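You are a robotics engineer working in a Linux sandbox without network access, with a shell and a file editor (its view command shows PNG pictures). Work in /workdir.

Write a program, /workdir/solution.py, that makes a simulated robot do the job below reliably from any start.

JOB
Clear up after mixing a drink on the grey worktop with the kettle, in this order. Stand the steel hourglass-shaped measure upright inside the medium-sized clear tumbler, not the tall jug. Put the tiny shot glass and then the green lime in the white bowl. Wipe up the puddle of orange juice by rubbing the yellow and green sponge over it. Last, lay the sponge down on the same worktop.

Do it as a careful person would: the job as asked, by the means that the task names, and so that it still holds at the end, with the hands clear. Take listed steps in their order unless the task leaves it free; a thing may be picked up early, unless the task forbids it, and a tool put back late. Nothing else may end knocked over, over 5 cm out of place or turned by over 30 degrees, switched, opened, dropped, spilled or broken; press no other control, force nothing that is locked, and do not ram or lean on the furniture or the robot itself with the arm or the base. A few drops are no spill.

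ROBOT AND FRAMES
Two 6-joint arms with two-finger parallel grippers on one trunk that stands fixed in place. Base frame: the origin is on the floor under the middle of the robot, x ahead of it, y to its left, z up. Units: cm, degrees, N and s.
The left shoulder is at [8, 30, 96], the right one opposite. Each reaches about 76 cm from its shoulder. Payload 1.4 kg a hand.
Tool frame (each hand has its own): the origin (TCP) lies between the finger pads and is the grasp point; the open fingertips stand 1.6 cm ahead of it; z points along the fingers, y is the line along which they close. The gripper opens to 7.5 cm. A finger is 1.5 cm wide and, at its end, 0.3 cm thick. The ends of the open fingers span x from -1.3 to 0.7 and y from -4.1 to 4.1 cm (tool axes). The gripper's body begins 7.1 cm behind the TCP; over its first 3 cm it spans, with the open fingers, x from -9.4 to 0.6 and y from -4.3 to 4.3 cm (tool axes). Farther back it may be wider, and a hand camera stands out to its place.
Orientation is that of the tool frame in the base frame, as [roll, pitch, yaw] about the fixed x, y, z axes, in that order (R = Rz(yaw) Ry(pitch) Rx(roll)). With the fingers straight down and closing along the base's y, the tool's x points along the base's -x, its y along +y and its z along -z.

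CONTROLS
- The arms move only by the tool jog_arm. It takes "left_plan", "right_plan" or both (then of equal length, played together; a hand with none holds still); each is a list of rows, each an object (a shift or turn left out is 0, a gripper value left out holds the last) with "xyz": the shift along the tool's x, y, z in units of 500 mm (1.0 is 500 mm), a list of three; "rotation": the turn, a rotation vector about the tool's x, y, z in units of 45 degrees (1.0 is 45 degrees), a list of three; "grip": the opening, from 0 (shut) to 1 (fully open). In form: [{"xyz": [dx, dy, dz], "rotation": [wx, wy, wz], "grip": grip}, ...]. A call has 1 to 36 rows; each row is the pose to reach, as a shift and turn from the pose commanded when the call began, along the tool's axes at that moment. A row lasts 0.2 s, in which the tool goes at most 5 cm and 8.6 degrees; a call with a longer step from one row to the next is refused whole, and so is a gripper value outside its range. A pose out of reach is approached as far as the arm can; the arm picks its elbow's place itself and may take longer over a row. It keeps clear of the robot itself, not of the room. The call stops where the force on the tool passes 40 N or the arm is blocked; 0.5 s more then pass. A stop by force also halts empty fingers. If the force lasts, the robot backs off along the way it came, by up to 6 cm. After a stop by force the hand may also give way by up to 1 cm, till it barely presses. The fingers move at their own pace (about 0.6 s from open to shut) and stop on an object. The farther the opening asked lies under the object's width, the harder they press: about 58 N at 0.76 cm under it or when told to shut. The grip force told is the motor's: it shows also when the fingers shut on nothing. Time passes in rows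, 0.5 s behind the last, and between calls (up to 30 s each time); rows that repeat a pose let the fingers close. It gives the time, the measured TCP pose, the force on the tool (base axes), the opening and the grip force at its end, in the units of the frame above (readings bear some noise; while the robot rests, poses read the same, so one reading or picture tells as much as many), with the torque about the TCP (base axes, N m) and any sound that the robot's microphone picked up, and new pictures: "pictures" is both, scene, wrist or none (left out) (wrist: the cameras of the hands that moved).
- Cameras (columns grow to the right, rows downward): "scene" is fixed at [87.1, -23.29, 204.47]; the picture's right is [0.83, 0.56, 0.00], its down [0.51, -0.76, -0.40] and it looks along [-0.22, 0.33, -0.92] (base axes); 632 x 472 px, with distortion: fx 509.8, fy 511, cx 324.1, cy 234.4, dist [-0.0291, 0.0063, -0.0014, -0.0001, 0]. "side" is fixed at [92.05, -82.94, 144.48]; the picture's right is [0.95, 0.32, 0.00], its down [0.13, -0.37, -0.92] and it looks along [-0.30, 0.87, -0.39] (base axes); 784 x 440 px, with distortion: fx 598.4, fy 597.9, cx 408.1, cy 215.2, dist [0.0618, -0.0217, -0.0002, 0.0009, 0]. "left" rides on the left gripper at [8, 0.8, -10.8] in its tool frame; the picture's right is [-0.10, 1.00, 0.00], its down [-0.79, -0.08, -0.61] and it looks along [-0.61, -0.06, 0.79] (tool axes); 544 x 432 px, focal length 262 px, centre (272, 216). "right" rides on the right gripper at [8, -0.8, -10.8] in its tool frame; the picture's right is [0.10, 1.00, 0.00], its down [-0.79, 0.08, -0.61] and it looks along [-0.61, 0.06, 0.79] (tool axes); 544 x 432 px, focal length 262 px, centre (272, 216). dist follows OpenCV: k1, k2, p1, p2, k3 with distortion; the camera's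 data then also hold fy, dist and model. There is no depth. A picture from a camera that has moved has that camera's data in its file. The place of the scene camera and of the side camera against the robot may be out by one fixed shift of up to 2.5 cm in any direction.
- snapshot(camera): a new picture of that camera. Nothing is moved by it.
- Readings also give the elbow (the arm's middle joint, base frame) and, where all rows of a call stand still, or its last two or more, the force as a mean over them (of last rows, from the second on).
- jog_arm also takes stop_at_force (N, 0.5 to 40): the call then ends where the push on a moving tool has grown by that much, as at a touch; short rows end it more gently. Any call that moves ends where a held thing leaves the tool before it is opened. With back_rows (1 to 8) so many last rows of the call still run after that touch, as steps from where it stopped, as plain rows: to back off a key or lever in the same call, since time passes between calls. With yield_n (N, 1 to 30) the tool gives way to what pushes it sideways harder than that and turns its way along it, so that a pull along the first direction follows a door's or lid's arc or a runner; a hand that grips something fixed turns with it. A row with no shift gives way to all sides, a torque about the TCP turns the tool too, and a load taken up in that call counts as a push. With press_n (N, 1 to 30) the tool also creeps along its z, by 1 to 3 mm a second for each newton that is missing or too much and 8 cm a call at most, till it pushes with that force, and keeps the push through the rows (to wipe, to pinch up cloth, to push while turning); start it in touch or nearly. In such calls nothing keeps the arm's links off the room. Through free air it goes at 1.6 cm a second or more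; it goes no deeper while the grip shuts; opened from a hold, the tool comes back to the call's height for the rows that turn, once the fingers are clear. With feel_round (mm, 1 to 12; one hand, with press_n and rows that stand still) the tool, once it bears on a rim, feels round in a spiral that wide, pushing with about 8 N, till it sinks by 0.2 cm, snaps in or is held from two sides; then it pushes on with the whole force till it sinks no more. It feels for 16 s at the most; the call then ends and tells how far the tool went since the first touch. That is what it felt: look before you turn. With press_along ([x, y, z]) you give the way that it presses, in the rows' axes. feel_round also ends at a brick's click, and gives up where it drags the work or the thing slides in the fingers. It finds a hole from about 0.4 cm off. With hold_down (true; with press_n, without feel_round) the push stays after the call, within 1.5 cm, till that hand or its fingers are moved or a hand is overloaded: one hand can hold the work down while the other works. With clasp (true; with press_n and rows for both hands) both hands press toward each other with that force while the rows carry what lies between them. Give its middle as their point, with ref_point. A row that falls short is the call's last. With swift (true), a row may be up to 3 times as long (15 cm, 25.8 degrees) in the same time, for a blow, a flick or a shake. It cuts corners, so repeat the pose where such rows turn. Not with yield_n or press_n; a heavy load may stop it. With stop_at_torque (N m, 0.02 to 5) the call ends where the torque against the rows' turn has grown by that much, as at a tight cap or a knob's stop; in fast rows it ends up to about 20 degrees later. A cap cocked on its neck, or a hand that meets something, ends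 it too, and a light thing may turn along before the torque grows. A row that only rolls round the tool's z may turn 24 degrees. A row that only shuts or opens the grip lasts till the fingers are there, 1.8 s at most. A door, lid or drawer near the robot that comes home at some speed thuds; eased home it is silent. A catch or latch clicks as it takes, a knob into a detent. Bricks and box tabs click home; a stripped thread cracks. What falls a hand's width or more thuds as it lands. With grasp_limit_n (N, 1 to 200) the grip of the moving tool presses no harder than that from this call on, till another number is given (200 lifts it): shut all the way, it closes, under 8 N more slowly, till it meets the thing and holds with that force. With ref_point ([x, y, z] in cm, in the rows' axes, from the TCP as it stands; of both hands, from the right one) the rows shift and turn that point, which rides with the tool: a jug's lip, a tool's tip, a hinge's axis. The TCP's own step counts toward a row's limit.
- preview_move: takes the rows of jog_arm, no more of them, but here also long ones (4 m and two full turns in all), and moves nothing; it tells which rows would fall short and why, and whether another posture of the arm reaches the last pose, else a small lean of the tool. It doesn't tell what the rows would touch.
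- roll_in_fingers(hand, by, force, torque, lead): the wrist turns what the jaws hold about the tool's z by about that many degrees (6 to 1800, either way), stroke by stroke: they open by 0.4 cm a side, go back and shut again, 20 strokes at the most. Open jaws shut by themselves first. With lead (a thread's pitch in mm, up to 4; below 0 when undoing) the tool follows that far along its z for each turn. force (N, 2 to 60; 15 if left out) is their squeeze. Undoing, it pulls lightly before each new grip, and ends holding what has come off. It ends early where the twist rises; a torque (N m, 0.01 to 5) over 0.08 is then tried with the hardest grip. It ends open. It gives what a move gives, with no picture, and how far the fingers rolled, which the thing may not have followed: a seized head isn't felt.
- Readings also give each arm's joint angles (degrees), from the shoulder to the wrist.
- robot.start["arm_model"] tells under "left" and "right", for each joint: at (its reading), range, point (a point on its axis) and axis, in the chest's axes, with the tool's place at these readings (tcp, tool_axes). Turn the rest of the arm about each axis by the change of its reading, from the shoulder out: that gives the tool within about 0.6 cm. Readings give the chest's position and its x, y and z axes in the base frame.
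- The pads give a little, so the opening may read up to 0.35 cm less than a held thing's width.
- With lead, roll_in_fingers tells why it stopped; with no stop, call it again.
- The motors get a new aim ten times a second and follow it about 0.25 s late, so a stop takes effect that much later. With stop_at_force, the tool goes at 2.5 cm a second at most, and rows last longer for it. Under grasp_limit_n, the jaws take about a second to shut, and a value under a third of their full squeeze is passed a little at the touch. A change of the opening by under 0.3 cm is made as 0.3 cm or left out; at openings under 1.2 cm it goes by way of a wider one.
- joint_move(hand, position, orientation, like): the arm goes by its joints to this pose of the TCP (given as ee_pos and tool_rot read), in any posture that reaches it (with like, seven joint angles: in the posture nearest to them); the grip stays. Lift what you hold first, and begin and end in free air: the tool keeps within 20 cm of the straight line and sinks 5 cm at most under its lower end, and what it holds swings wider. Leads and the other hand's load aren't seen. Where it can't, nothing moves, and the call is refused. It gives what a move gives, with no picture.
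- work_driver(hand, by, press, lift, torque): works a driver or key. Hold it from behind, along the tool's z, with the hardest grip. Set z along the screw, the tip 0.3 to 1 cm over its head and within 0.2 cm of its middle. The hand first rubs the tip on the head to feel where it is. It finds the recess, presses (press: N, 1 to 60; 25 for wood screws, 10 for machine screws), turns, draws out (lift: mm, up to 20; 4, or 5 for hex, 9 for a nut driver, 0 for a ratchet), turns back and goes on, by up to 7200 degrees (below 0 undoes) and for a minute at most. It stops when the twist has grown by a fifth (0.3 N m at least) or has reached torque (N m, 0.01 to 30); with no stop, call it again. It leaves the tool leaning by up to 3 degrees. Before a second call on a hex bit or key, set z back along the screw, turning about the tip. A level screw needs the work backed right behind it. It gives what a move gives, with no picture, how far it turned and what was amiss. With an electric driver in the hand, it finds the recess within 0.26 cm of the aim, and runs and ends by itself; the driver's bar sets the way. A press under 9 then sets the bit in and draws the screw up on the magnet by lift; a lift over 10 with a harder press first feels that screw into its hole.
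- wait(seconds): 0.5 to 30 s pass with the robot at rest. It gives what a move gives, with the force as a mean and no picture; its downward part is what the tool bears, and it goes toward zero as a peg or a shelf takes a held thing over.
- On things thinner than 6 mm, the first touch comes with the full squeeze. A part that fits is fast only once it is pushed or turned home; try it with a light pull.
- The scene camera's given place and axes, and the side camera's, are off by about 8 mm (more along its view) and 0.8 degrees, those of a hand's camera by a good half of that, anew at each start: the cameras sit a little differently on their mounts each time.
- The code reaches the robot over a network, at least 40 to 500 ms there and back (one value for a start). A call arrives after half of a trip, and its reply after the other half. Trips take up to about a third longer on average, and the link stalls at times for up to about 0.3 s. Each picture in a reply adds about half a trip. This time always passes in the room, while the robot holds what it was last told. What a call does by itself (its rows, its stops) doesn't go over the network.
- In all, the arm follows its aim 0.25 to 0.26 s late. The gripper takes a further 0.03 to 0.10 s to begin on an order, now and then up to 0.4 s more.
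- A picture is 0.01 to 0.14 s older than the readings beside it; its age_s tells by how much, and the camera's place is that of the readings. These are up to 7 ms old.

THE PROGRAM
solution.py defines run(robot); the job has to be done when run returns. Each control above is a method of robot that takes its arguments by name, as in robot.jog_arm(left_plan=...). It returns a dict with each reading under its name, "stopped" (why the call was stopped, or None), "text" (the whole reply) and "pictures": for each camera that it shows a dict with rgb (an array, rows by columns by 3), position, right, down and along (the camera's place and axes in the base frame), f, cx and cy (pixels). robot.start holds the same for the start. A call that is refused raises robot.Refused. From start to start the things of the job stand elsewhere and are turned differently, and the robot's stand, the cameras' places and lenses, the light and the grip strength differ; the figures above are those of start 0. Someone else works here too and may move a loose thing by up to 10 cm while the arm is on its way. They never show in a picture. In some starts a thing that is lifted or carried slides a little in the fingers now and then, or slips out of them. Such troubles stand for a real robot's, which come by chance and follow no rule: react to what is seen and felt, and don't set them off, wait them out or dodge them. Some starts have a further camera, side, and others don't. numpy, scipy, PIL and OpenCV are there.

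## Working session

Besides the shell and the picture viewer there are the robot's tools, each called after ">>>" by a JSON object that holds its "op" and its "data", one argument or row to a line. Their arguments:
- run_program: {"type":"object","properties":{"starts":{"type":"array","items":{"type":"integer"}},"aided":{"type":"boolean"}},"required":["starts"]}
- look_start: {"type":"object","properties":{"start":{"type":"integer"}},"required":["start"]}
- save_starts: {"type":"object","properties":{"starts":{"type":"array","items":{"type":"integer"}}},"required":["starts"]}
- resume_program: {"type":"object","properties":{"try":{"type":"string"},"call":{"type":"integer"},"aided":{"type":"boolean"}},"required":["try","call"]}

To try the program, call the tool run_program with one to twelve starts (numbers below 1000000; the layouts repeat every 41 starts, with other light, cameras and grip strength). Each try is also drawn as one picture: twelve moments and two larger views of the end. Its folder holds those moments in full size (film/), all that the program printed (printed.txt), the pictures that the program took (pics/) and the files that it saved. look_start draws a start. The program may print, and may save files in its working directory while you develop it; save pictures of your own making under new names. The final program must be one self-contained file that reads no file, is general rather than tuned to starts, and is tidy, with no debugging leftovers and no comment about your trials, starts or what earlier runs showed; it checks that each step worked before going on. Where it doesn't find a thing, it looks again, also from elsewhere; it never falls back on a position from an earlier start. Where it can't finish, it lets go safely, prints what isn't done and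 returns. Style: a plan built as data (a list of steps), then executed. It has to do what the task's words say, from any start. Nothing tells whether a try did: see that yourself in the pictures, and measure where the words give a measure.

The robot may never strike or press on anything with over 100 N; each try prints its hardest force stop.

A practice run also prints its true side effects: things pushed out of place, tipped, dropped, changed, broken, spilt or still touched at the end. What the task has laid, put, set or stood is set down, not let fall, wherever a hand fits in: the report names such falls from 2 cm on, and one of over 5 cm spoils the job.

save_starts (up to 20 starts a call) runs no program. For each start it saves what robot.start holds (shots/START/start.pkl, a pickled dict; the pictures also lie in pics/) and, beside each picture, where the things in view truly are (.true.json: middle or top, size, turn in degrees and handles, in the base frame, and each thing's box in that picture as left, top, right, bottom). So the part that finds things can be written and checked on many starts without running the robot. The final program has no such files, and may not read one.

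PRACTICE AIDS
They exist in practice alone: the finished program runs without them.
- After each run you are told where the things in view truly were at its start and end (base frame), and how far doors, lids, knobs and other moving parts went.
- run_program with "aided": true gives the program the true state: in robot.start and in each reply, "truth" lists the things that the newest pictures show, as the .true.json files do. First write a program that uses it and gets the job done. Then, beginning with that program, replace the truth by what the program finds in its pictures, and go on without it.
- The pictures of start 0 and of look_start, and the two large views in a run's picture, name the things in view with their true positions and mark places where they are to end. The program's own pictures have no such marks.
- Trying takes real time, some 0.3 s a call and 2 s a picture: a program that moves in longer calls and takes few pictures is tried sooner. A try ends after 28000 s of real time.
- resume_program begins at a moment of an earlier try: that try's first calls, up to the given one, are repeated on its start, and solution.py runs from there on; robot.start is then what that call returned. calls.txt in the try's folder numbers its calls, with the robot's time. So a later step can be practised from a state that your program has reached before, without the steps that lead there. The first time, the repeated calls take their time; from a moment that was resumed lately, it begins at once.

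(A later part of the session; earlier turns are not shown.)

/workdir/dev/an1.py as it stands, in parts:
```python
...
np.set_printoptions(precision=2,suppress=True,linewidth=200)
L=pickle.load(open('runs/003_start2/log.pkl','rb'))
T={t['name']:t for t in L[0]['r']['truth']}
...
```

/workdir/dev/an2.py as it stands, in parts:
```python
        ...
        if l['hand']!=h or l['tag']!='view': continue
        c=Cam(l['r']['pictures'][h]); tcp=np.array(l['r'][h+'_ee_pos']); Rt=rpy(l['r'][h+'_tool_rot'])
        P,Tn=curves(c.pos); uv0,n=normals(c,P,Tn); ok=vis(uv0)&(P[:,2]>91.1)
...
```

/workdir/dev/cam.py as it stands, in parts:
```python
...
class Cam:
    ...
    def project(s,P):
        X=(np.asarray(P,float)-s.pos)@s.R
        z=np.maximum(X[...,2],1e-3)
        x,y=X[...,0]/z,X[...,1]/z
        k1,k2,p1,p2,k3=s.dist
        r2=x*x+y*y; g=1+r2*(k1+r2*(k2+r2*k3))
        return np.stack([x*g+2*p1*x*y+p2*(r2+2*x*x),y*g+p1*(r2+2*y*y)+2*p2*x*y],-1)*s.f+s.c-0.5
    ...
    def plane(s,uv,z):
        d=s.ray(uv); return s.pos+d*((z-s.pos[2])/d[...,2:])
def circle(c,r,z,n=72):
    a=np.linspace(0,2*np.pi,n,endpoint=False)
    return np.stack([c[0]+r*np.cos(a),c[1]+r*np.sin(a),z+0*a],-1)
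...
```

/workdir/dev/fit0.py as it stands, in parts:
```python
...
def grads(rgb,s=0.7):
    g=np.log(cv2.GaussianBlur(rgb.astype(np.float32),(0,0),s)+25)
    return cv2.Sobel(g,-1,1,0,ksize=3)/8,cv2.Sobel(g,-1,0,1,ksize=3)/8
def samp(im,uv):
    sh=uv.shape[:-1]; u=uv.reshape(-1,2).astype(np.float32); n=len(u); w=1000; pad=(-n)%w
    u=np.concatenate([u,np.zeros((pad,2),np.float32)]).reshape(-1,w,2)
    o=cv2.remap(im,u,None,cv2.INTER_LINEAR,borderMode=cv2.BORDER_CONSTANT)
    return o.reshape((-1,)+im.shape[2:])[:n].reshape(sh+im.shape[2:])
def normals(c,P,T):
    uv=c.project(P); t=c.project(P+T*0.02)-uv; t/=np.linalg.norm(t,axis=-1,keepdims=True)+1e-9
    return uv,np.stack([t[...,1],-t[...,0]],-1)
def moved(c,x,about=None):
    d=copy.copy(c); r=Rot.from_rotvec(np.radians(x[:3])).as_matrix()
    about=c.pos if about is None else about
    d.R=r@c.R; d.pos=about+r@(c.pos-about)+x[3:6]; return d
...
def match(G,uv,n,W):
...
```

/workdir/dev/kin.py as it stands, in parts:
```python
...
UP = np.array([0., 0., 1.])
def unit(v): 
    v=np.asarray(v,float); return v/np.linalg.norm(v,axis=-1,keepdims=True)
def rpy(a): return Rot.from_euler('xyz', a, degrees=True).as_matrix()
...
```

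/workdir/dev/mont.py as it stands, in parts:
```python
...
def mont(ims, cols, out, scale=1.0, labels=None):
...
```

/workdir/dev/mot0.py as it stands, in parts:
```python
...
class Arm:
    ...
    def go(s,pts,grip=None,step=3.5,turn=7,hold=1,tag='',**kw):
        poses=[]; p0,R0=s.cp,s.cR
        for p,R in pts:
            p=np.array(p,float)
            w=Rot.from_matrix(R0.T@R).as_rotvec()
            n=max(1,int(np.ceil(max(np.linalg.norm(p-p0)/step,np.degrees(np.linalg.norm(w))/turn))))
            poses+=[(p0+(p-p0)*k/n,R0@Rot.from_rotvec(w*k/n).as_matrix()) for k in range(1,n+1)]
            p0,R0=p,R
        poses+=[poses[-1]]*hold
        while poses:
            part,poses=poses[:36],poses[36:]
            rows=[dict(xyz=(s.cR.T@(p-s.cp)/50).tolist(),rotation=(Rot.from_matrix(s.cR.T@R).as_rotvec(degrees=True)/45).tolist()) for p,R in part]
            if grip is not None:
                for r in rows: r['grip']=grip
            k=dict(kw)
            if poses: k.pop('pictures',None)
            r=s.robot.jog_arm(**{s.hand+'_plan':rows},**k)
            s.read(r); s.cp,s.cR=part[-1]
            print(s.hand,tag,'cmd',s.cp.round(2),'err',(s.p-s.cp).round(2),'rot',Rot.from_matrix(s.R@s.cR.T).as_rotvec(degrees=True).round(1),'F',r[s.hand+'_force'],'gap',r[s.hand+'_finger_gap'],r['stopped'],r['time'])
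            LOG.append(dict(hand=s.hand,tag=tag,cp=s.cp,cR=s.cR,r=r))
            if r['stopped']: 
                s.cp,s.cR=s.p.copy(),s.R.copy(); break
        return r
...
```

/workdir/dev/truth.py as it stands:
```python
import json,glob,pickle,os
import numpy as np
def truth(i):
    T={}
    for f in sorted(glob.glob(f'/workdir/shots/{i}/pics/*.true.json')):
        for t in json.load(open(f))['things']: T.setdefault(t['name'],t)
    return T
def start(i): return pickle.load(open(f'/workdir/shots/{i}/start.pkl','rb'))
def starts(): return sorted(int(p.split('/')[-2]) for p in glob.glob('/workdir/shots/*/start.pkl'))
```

```bash
cd /workdir; cat > dev/an5.py <<'E'
import sys; sys.path.insert(0,'dev')
from truth import *; from kin import *; from mont import mont; from fit0 import *
ims=[]
S=[0,1,2,3,6,7,9,11,13,15,17,19,22,24,32,35]
for n,z in (('spirit measure',99.8),('shot glass',97),('whisky tumbler',99.8),('lime',93.4)):
  for i in S:
    T=truth(i); c=Cam(start(i)['pictures']['scene'])
    if n not in T: ims.append(np.zeros((120,120,3),np.uint8)); continue
    b=json.load(open(f'shots/{i}/pics/000_scene.true.json'))['things']
    b=[t for t in b if t['name']==n]
    if not b or 'box' not in b[0]: ims.append(np.zeros((120,120,3),np.uint8)); continue
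    b=b[0]['box']; p=c.plane(np.array([(b[0]+b[2])/2,(b[1]+b[3])/2]),z)
    g=np.linspace(6,-6,120); P=np.stack(np.broadcast_arrays(p[0]+g[:,None],p[1]+g[None],z),-1)
    ims.append(cv2.remap(c.rgb[...,::-1].copy(),c.project(P).astype(np.float32),None,cv2.INTER_CUBIC))
mont(ims,16,'v/m1.png')
E
python3 dev/an5.py
```

```text
(no output)
```

View /workdir/v/m1.png

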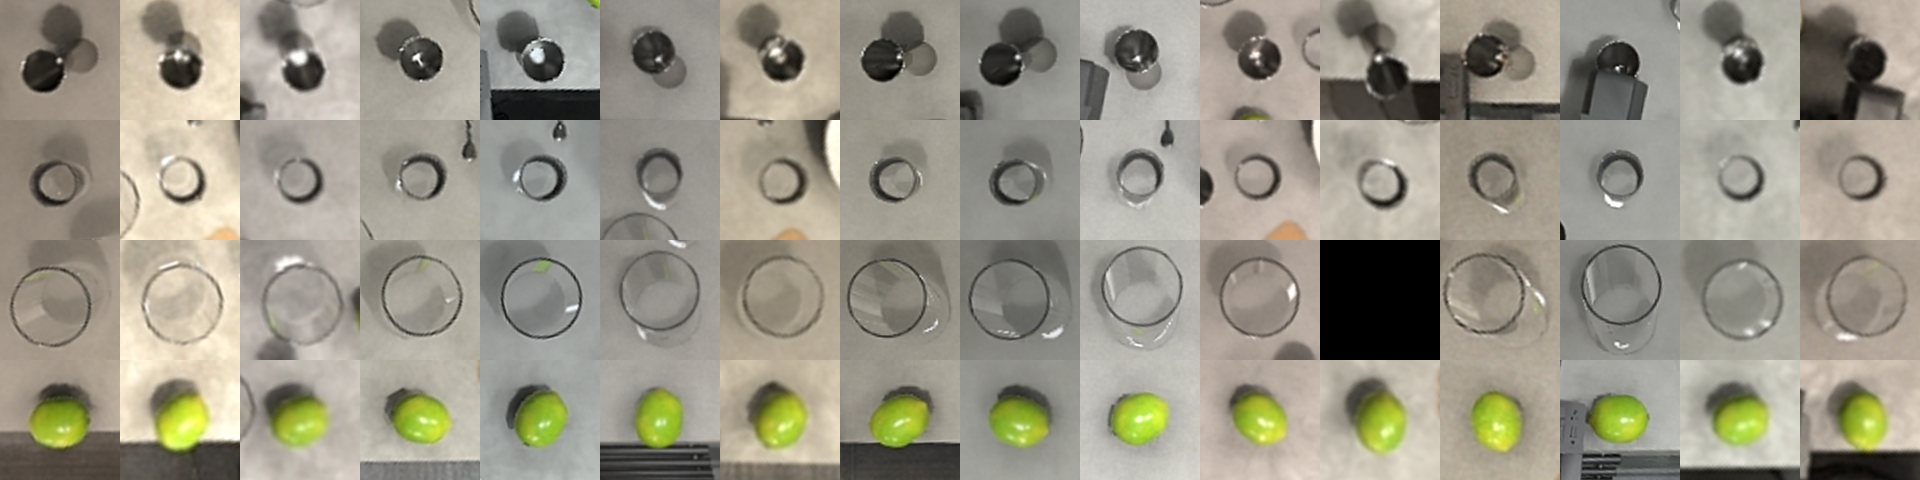

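```bash
cd /workdir; cat > dev/an6.py <<'E'
import sys; sys.path.insert(0,'dev')
from truth import *; from kin import *; from mont import mont; from fit0 import *
out=pickle.load(open('dev/an2.pkl','rb')); T=truth(2)
def rect(c,n,w=5,h=11,S=36):
    p=np.array(T[n]['centre']); d=p-c.pos; u=unit([d[1],-d[0],0])
    gx=np.arange(-w*S,w*S)/S; gz=91+h-np.arange((h+1.5)*S)/S
    P=p*[1,1,0]+u*gx[None,:,None]+UP*gz[:,None,None]
    im=cv2.remap(c.rgb[...,::-1].copy(),c.project(P).astype(np.float32),None,cv2.INTER_CUBIC)
    for x in range(-w,w+1):
        for z in range(0,h+1): cv2.circle(im,((x+w)*S,(h-z)*S),2 if x and z else 3,(0,0,255) if x and z else (255,0,0),-1)
    return im
A=[rect(out[5][1],'spirit measure',4),rect(out[19][1],'spirit measure',4),rect(out[10][1],'shot glass',4),rect(out[19][1],'shot glass',4),rect(out[19][1],'whisky tumbler',5)]
B=[rect(out[9][1],'cereal bowl',9,9),rect(out[8][1],'cereal bowl',9,9),rect(out[17][1],'cereal bowl',9,9)]
a=np.hstack(A); b=np.hstack(B); a=np.pad(a,((0,0),(0,b.shape[1]-a.shape[1]),(0,0)))
cv2.imwrite('v/m1.png',np.vstack([a,b]))
E
python3 dev/an6.py
```

```text
(no output)
```

View /workdir/v/m1.png

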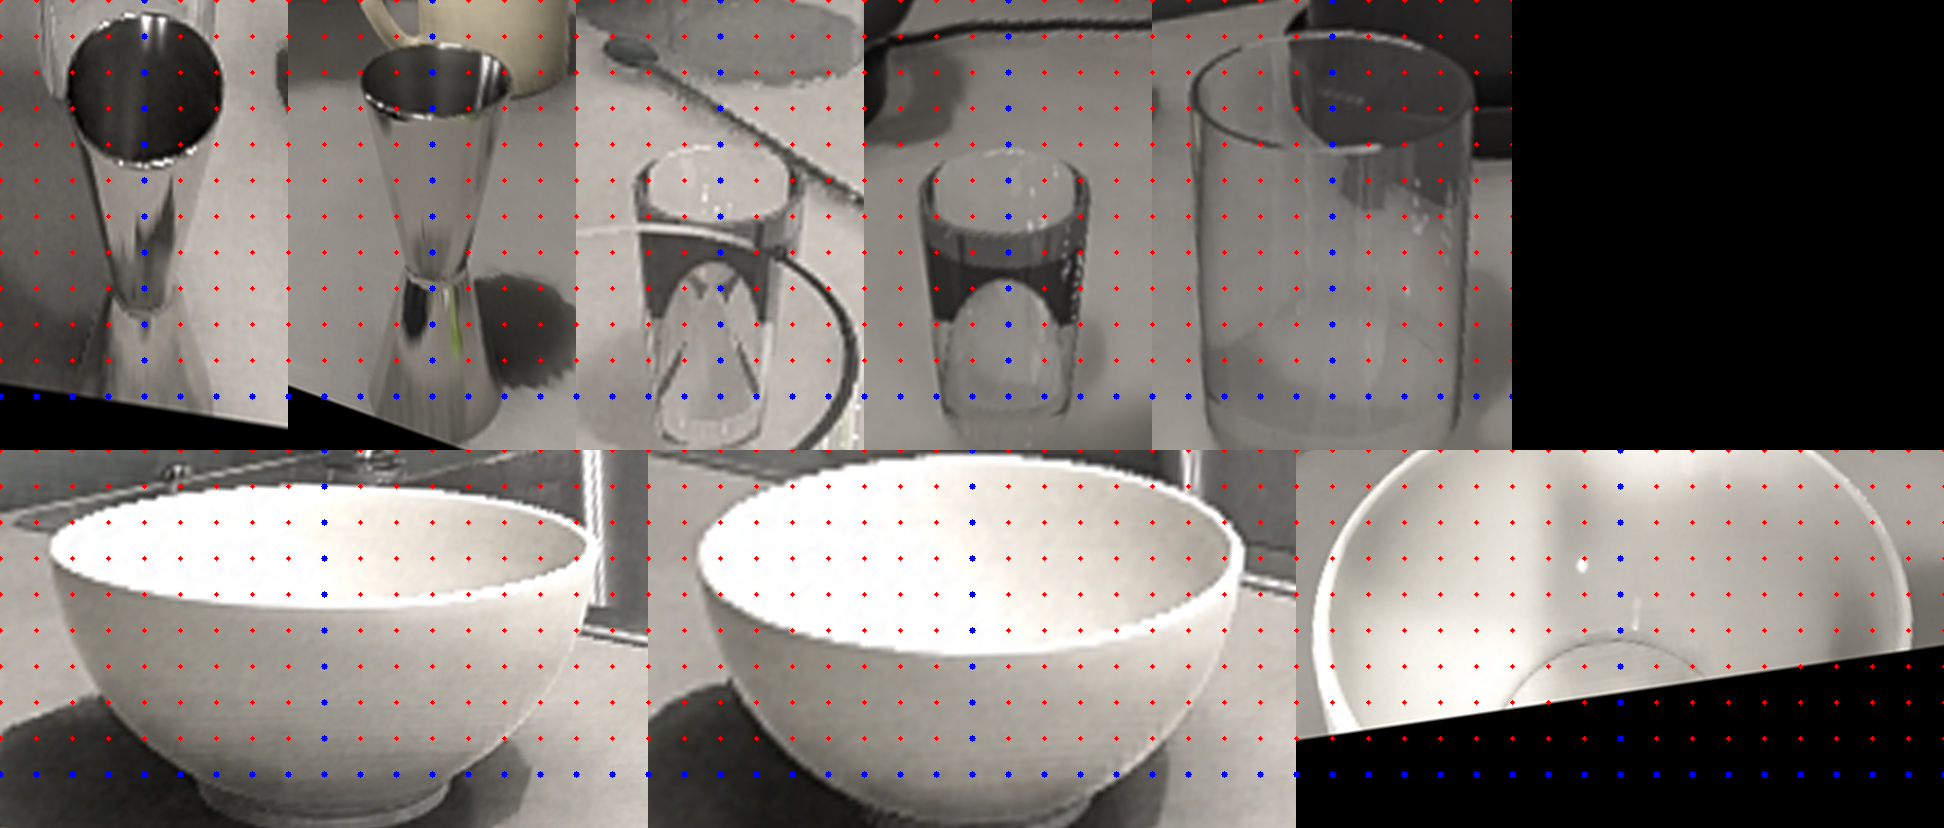

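```bash
cd /workdir; python3 -c "
import cv2,numpy as np
def z(f,x0,x1,y0,y1,S=4):
    a=cv2.imread(f)[y0:y1,x0:x1]; a=(255*(a/255.)**.6).astype(np.uint8); a=cv2.resize(a,None,fx=S,fy=S,interpolation=cv2.INTER_CUBIC)
    for x in range(x0,x1,10):
        for y in range(y0,y1,10): cv2.circle(a,((x-x0)*S+S//2,(y-y0)*S+S//2),1 if x%50 or y%50 else 3,(0,0,255),-1)
    return a
cv2.imwrite('v/m1.png',z('runs/003_start2/pics/013_left.png',80,510,160,360))
"
```

```text
(no output)
```

View /workdir/v/m1.png

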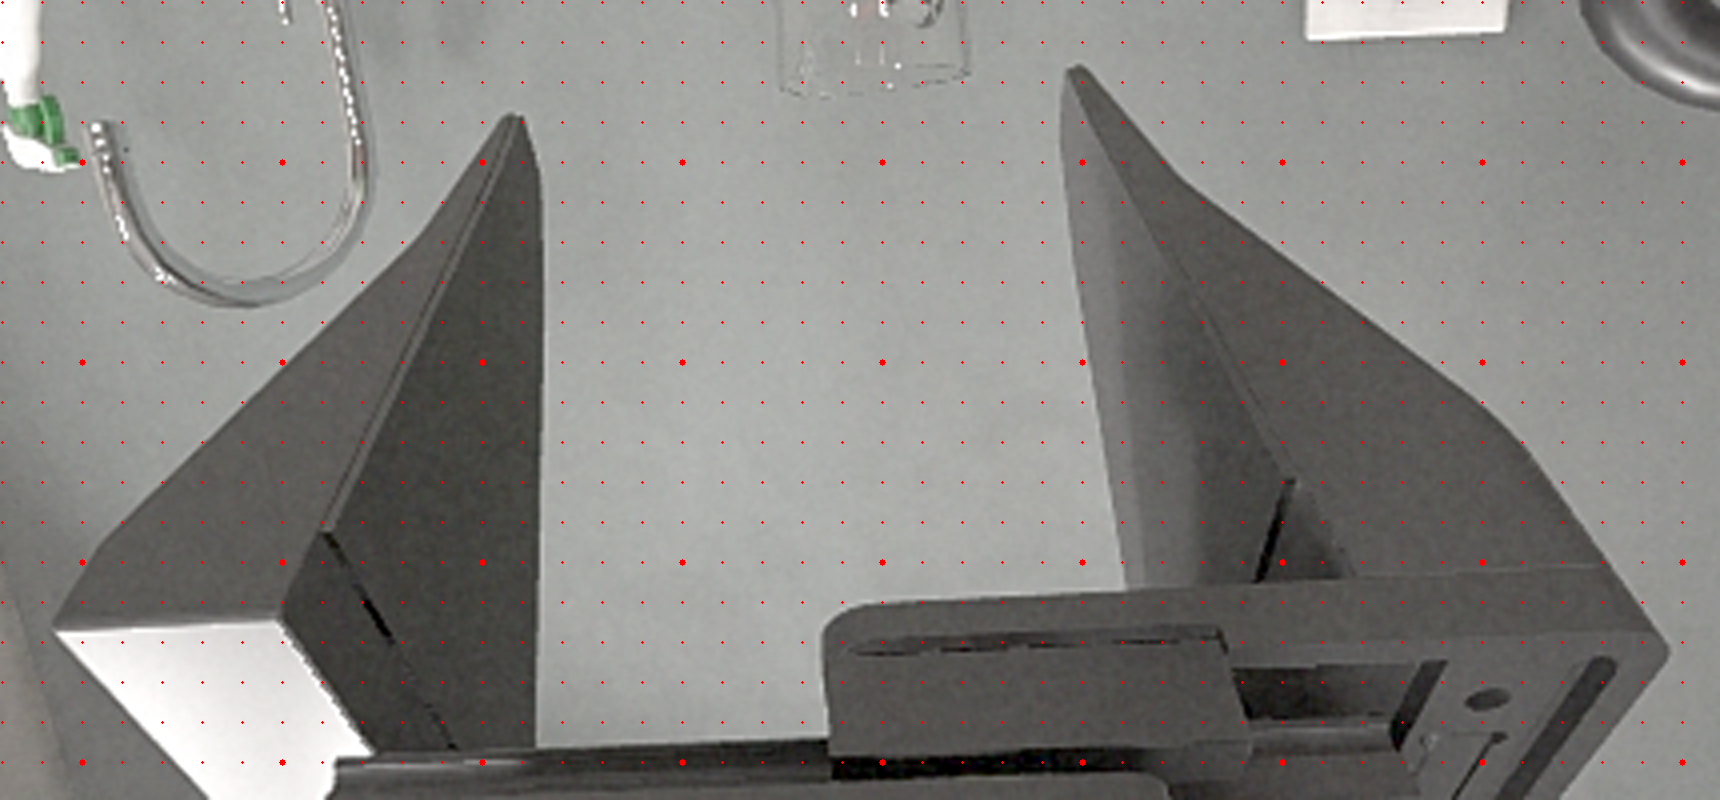

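```bash
cd /workdir; cat > dev/an7.py <<'E'
import sys; sys.path.insert(0,'dev')
from truth import *; from kin import *; from mont import mont; from fit0 import *
np.set_printoptions(precision=2,suppress=True,linewidth=200)
L=pickle.load(open('runs/003_start2/log.pkl','rb'))
def toolcam(r,h):
    c=Cam(r['pictures'][h]); R=rpy(r[h+'_tool_rot']); c.pos=R.T@(c.pos-r[h+'_ee_pos']); c.R=R.T@c.R; return c
c=toolcam(L[10]['r'],'left')
obs=np.array([[(184.5,219),(374.5,203.3)],[(105.8,295.8),(455.8,265.8)],[(206.3,188.5),(350.8,175.8)],[(210,188.3),(346.5,176.5)],[(214.5,205.8),(344.5,192)],[(215.8,232),(347,219.5)],[(214.4,320),(361.3,305)]])
def f(x):
    V=x[:21].reshape(7,3); d=moved(c,np.r_[0,0,0,x[21:]])
    return np.r_[(d.project(V*[1,-1,1])-obs[:,0]).ravel(),(d.project(V)-obs[:,1]).ravel(),(V[3:,1]-3.73)*30,(V[3,2]-1.6)*30,(V[3,0]-.6)*30]
s=least_squares(f,np.r_[np.tile([0,4,0],7),0,0,0]); V=s.x[:21].reshape(7,3)[[1,0,2,3,4,5,6]]; print(V,s.x[21:],abs(s.fun).max())
V[:,1]-=3.73
def outline(V,gap):
    P=[];T=[]
    for sg in (-1,1):
        W=(V+[0,gap/2,0])*[1,sg,1]
        for i,n in enumerate((8,6,2,5,4,5)):
            t=((np.arange(n)+.5)/n)[:,None]; P.append(W[i]+(W[i+1]-W[i])*t); T.append(np.tile(unit(W[i+1]-W[i])*sg,(n,1)))
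    return np.concatenate(P),np.concatenate(T)
pics=[(start(i),h) for i in starts() for h in ('left','right')]
D=[]
for r,h in pics:
    c=toolcam(r,h); G=grads(c.rgb.mean(2)[...,None].repeat(3,2),1.); G=(G[0][...,0].copy(),G[1][...,0].copy()); gap=r[h+'_finger_gap']
    P,T=outline(V,gap); uv,n=normals(c,P,T)
    g=np.arange(-1.2,1.21,.08); X=np.stack(np.meshgrid(g,g,g),-1).reshape(-1,3)
    def sc(X):
        u=c.project(P[None]-X[:,None]); e=samp(G[0],u)*n[:,0]+samp(G[1],u)*n[:,1]; e=abs(e); return (e/(e+.02)).mean(1)
    s=sc(X); x=X[s.argmax()]; X=x+X/12; s=sc(X); x=X[s.argmax()]
    D.append(np.r_[x,s.max(),h=='left'])
D=np.array(D); ok=D[:,3]>.45
print(np.sort(D[:,3]))
for k in (0,1): print(D[ok&(D[:,4]==k)].mean(0),D[ok&(D[:,4]==k)].std(0),abs(D[ok&(D[:,4]==k)]).max(0))
E
time python3 dev/an7.py
```

```text
[[ 3.15  3.96 -7.04]
 [ 0.96  4.22 -1.5 ]
 [ 0.17  4.19  2.36]
 [ 0.6   3.73  1.6 ]
 [-0.5   3.73  1.62]
 [-1.63  3.73  0.58]
 [-4.1   3.73 -3.31]] [ 0.01 -0.34  0.05] 3.977617995828439
[0.54 0.54 0.55 0.55 0.55 0.55 0.55 0.55 0.56 0.56 0.56 0.56 0.56 0.56 0.56 0.57 0.57 0.57 0.58 0.58 0.58 0.59 0.6  0.6  0.61 0.61 0.61 0.61 0.61 0.62 0.62 0.62 0.62 0.62 0.62 0.63 0.63 0.63 0.63
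 0.63 0.63 0.63 0.63 0.63 0.64 0.64 0.64 0.64 0.64 0.64 0.64 0.64 0.64 0.65 0.65 0.65 0.65 0.65 0.65 0.66 0.66 0.66 0.66 0.66 0.67 0.67 0.67 0.68 0.68 0.68 0.69 0.69 0.69 0.71 0.71 0.74 0.75 0.75]
[-0.04 -0.    0.2   0.62  0.  ] [0.39 0.32 0.47 0.05 0.  ] [0.96 0.69 1.28 0.75 0.  ]
[-0.06 -0.06  0.26  0.63  1.  ] [0.39 0.27 0.55 0.05 0.  ] [1.05 0.73 1.25 0.75 1.  ]
real	2m55.552s
user	0m58.300s
sys	1m54.244s
```

```bash
cd /workdir; cat > dev/an7.py <<'E'
import os; os.environ['OMP_NUM_THREADS']='1'; os.environ['OPENBLAS_NUM_THREADS']='1'
import sys; sys.path.insert(0,'dev')
from truth import *; from kin import *; from mont import mont; from fit0 import *
cv2.setNumThreads(1)
np.set_printoptions(precision=2,suppress=True,linewidth=200)
L=pickle.load(open('runs/003_start2/log.pkl','rb'))
def toolcam(r,h):
    c=Cam(r['pictures'][h]); R=rpy(r[h+'_tool_rot']); c.pos=R.T@(c.pos-r[h+'_ee_pos']); c.R=R.T@c.R; return c
c=toolcam(L[10]['r'],'left'); c=moved(c,np.array([0,0,0,0,-.34,0]))
obs=np.array([[(145,257),(415,234)],[(184.5,219),(374.5,203.3)],[(206.3,188.5),(350.8,175.8)],[(210,188.3),(346.5,176.5)],[(214.5,205.8),(344.5,192)],[(215.8,232),(347,219.5)],[(215,270),(353.5,260)]])
V=[]
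for o,y in zip(obs,(4.6,4.25,4.0,3.73,3.73,3.73,3.73)):
    V.append(least_squares(lambda v:np.r_[c.project(v*[1,-1,1])-o[0],c.project(v)-o[1],(v[1]-y)*30],[0,4,0]).x)
V=np.array(V); V[:,1]-=3.73; print(V)
NN=(6,6,2,5,4,5)
def outline(V,gap):
    P=[];T=[]
    for sg in (-1,1):
        W=(V+[0,gap/2,0])*[1,sg,1]
        for i,n in enumerate(NN):
            t=((np.arange(n)+.5)/n)[:,None]; P.append(W[i]+(W[i+1]-W[i])*t); T.append(np.tile(unit(W[i+1]-W[i])*sg,(n,1)))
    return np.concatenate(P),np.concatenate(T)
pics=[(start(i),h,(i,h)) for i in starts() for h in ('left','right')]+[(L[k]['r'],'left',(2,'left')) for k in (3,4,5,8,9,10,11,12)]
ids=sorted({p[2] for p in pics}); X=np.zeros((len(ids),6)); D=[]
for r,h,key in pics:
    c=toolcam(r,h); G=grads(c.rgb.mean(2),1.); gap=r[h+'_finger_gap']
    P,T=outline(V,gap); uv,n=normals(c,P,T); k=ids.index(key)
    if r['time']==0:
        g=np.arange(-1.2,1.21,.12); Y=np.stack(np.meshgrid(g,g,g[::2]),-1).reshape(-1,3)@c.R.T
        def sc(X):
            u=c.project(P[None]-X[:,None]); e=samp(G[0],u)*n[:,0]+samp(G[1],u)*n[:,1]; e=abs(e); return (e/(e+.02)).mean(1)
        s=sc(Y); X[k,3:]=Y[s.argmax()]
    D.append((c,grads(c.rgb,.7),gap,k))
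from scipy.sparse import lil_matrix
for W in (3,2,2,1.5):
    M=[]
    for c,G,gap,k in D:
        uv,n=normals(moved(c,X[k]),*outline(V,gap)); m,ok=match(G,uv,n,W)
        if gap<1: ok&=np.tile(np.arange(28)<12,2)
        M.append((m,ok,n))
    V0=V.copy()
    def f(x):
        V=x[:21].reshape(7,3); X=x[21:].reshape(-1,6)
        return np.concatenate([((moved(c,X[k]).project(outline(V,gap)[0])-m)*n).sum(1)*ok for (c,G,gap,k),(m,ok,n) in zip(D,M)]+[(X/[.5,.5,.5,1.2,1.2,1.2]).ravel(),(V-V0).ravel()*3,X.mean(0)*100])
    x=np.r_[V.ravel(),X.ravel()]
    for it in range(2):
        r=f(x); J=np.zeros((len(r),len(x)))
        for j in range(21): e=np.zeros(len(x)); e[j]=1e-4; J[:,j]=(f(x+e)-r)/1e-4
        for j in range(6):
            e=np.zeros(len(x)); e[21+j::6]=1e-4; d=(f(x+e)-r)/1e-4
            for i,(c,G,gap,k) in enumerate(D): J[56*i:56*i+56,21+6*k+j]=d[56*i:56*i+56]
            for k in range(len(ids)): J[56*len(D)+6*k+j,21+6*k+j]=d[56*len(D)+6*k+j]; J[-6+j,21+6*k+j]=100/len(ids)
        w=np.ones(len(r)); w[:56*len(D)]=1/(1+(r[:56*len(D)]/.6)**2)
        x=x-np.linalg.solve(J.T@(J*w[:,None]),J.T@(w*r))
    V=x[:21].reshape(7,3); X=x[21:].reshape(-1,6); rr=r[:56*len(D)]
    print(W,np.median(abs(rr[rr!=0])),X.std(0),abs(X).max(0))
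print(V.tolist()); print(V); print(X[ids.index((2,'left'))]); print(np.median(rr.reshape(-1,56),0))
for h in ('left','right'): print(X[[i for i,k in enumerate(ids) if k[1]==h]].mean(0))
E
time python3 dev/an7.py
```

```text
[[ 1.68  0.86 -4.45]
 [ 0.91  0.52 -1.49]
 [ 0.51  0.27  1.72]
 [ 0.59  0.    1.55]
 [-0.5  -0.    1.57]
 [-1.64 -0.    0.53]
 [-2.82 -0.   -1.34]]
3 0.33532027372036566 [0.17 0.17 0.16 0.39 0.29 0.52] [0.45 0.49 0.41 1.14 0.7  1.08]
2 0.2129594925495761 [0.17 0.19 0.15 0.38 0.29 0.52] [0.46 0.5  0.4  1.05 0.71 1.07]
2 0.2173477422133558 [0.18 0.17 0.15 0.38 0.29 0.52] [0.46 0.46 0.46 1.04 0.71 1.06]
1.5 0.22843702602760568 [0.18 0.16 0.15 0.38 0.29 0.52] [0.41 0.39 0.46 1.03 0.71 1.06]
[[0.9467044130878879, 1.835732112561933, -4.79176380418401], [0.6935431591116686, 0.6984693136299103, -1.3017072923963537], [0.5875740130239766, 0.26946374549552704, 1.5528107652521117], [0.5128820592338647, 0.0016076739995131287, 1.4985142625561143], [-0.5531477181691155, 0.026624672016726122, 1.5143502322531324], [-1.6245668282003909, 0.010316374623524275, 0.271961294485521], [-2.955886328426088, 0.0906676943737583, -1.244328713853527]]
[[ 0.95  1.84 -4.79]
 [ 0.69  0.7  -1.3 ]
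 [ 0.59  0.27  1.55]
 [ 0.51  0.    1.5 ]
 [-0.55  0.03  1.51]
 [-1.62  0.01  0.27]
 [-2.96  0.09 -1.24]]
[ 0.3  -0.11  0.05  0.07 -0.26 -0.16]
[ 0.    0.    0.    0.03  0.    0.    0.    0.    0.    0.    0.   -0.03  0.    0.    0.19 -0.01 -0.03  0.    0.   -0.01  0.    0.    0.    0.    0.01  0.02  0.01 -0.    0.    0.   -0.01  0.    0.
  0.    0.    0.    0.    0.    0.02  0.    0.    0.    0.    0.    0.    0.    0.    0.    0.    0.    0.   -0.    0.   -0.   -0.   -0.01]
[-0.01  0.02  0.02 -0.01 -0.03  0.03]
[ 0.02 -0.02 -0.01  0.01 -0.02 -0.03]
real	0m49.782s
user	0m27.758s
sys	0m17.668s
```

```bash
cd /workdir; cat > dev/an8.py <<'E'
import sys; sys.path.insert(0,'dev')
from truth import *; from kin import *; from mont import mont; from fit0 import *
np.set_printoptions(precision=2,suppress=True,linewidth=200)
S={}
for i in starts():
    T=truth(i); c=Cam(start(i)['pictures']['scene'])
    g=np.log(c.rgb.astype(np.float32)+6); F=np.stack([g.mean(2),g[...,0]-g[...,1],g[...,2]-g[...,1]],-1)
    P=np.stack(np.meshgrid(np.arange(50,75,.5),np.arange(-20,20,.5),[91.]),-1).reshape(-1,3)
    ref=np.median(samp(F,c.project(P)),0); S.setdefault('ref',[]).append(ref); F=F-ref
    for t in json.load(open(f'shots/{i}/pics/000_scene.true.json'))['things']:
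        if 'box' in t and t['name'] in('lime','sponge','cereal bowl','mug','kettle','spirit measure'):
            l,u,r,b=t['box']; w=(r-l)//4; h=(b-u)//4
            S.setdefault(t['name'],[]).append(np.median(F[u+h:b-h,l+w:r-w].reshape(-1,3),0))
    f=samp(F,c.project(np.stack(np.meshgrid(np.arange(38,62,.3),np.arange(-20,20,.3),[91.]),-1).reshape(-1,3)))
    m=(f[:,1]>.15)&(f[:,2]<-.15)&(f[:,0]>-.5); S.setdefault('puddle',[]).append(np.median(f[m],0)); S.setdefault('area',[]).append([m.sum()*.09])
for k,v in S.items(): print(k,np.min(v,0),np.median(v,0),np.max(v,0))
E
python3 dev/an8.py
```

```text
ref [ 4.96 -0.03 -0.15] [ 5.14  0.04 -0.07] [ 5.4   0.12 -0.  ]
spirit measure [-1.7  -0.02 -0.04] [-0.96  0.01 -0.01] [-0.54  0.02  0.02]
cereal bowl [ 0.16 -0.1   0.  ] [ 0.39 -0.03  0.04] [0.48 0.03 0.11]
lime [-0.48 -0.23 -1.32] [-0.28 -0.19 -1.21] [-0.21 -0.11 -1.11]
sponge [-0.99 -0.6  -0.41] [-0.61 -0.57 -0.39] [-0.49 -0.51 -0.36]
mug [-1.09  0.04 -0.27] [-0.36  0.05 -0.16] [-0.05  0.08 -0.12]
puddle [-0.19  0.19 -0.36] [-0.09  0.23 -0.31] [-0.02  0.26 -0.25]
area [21.96] [30.78] [34.02]
kettle [-1.33 -0.02  0.02] [-1.18 -0.01  0.03] [-1.06  0.01  0.04]
```

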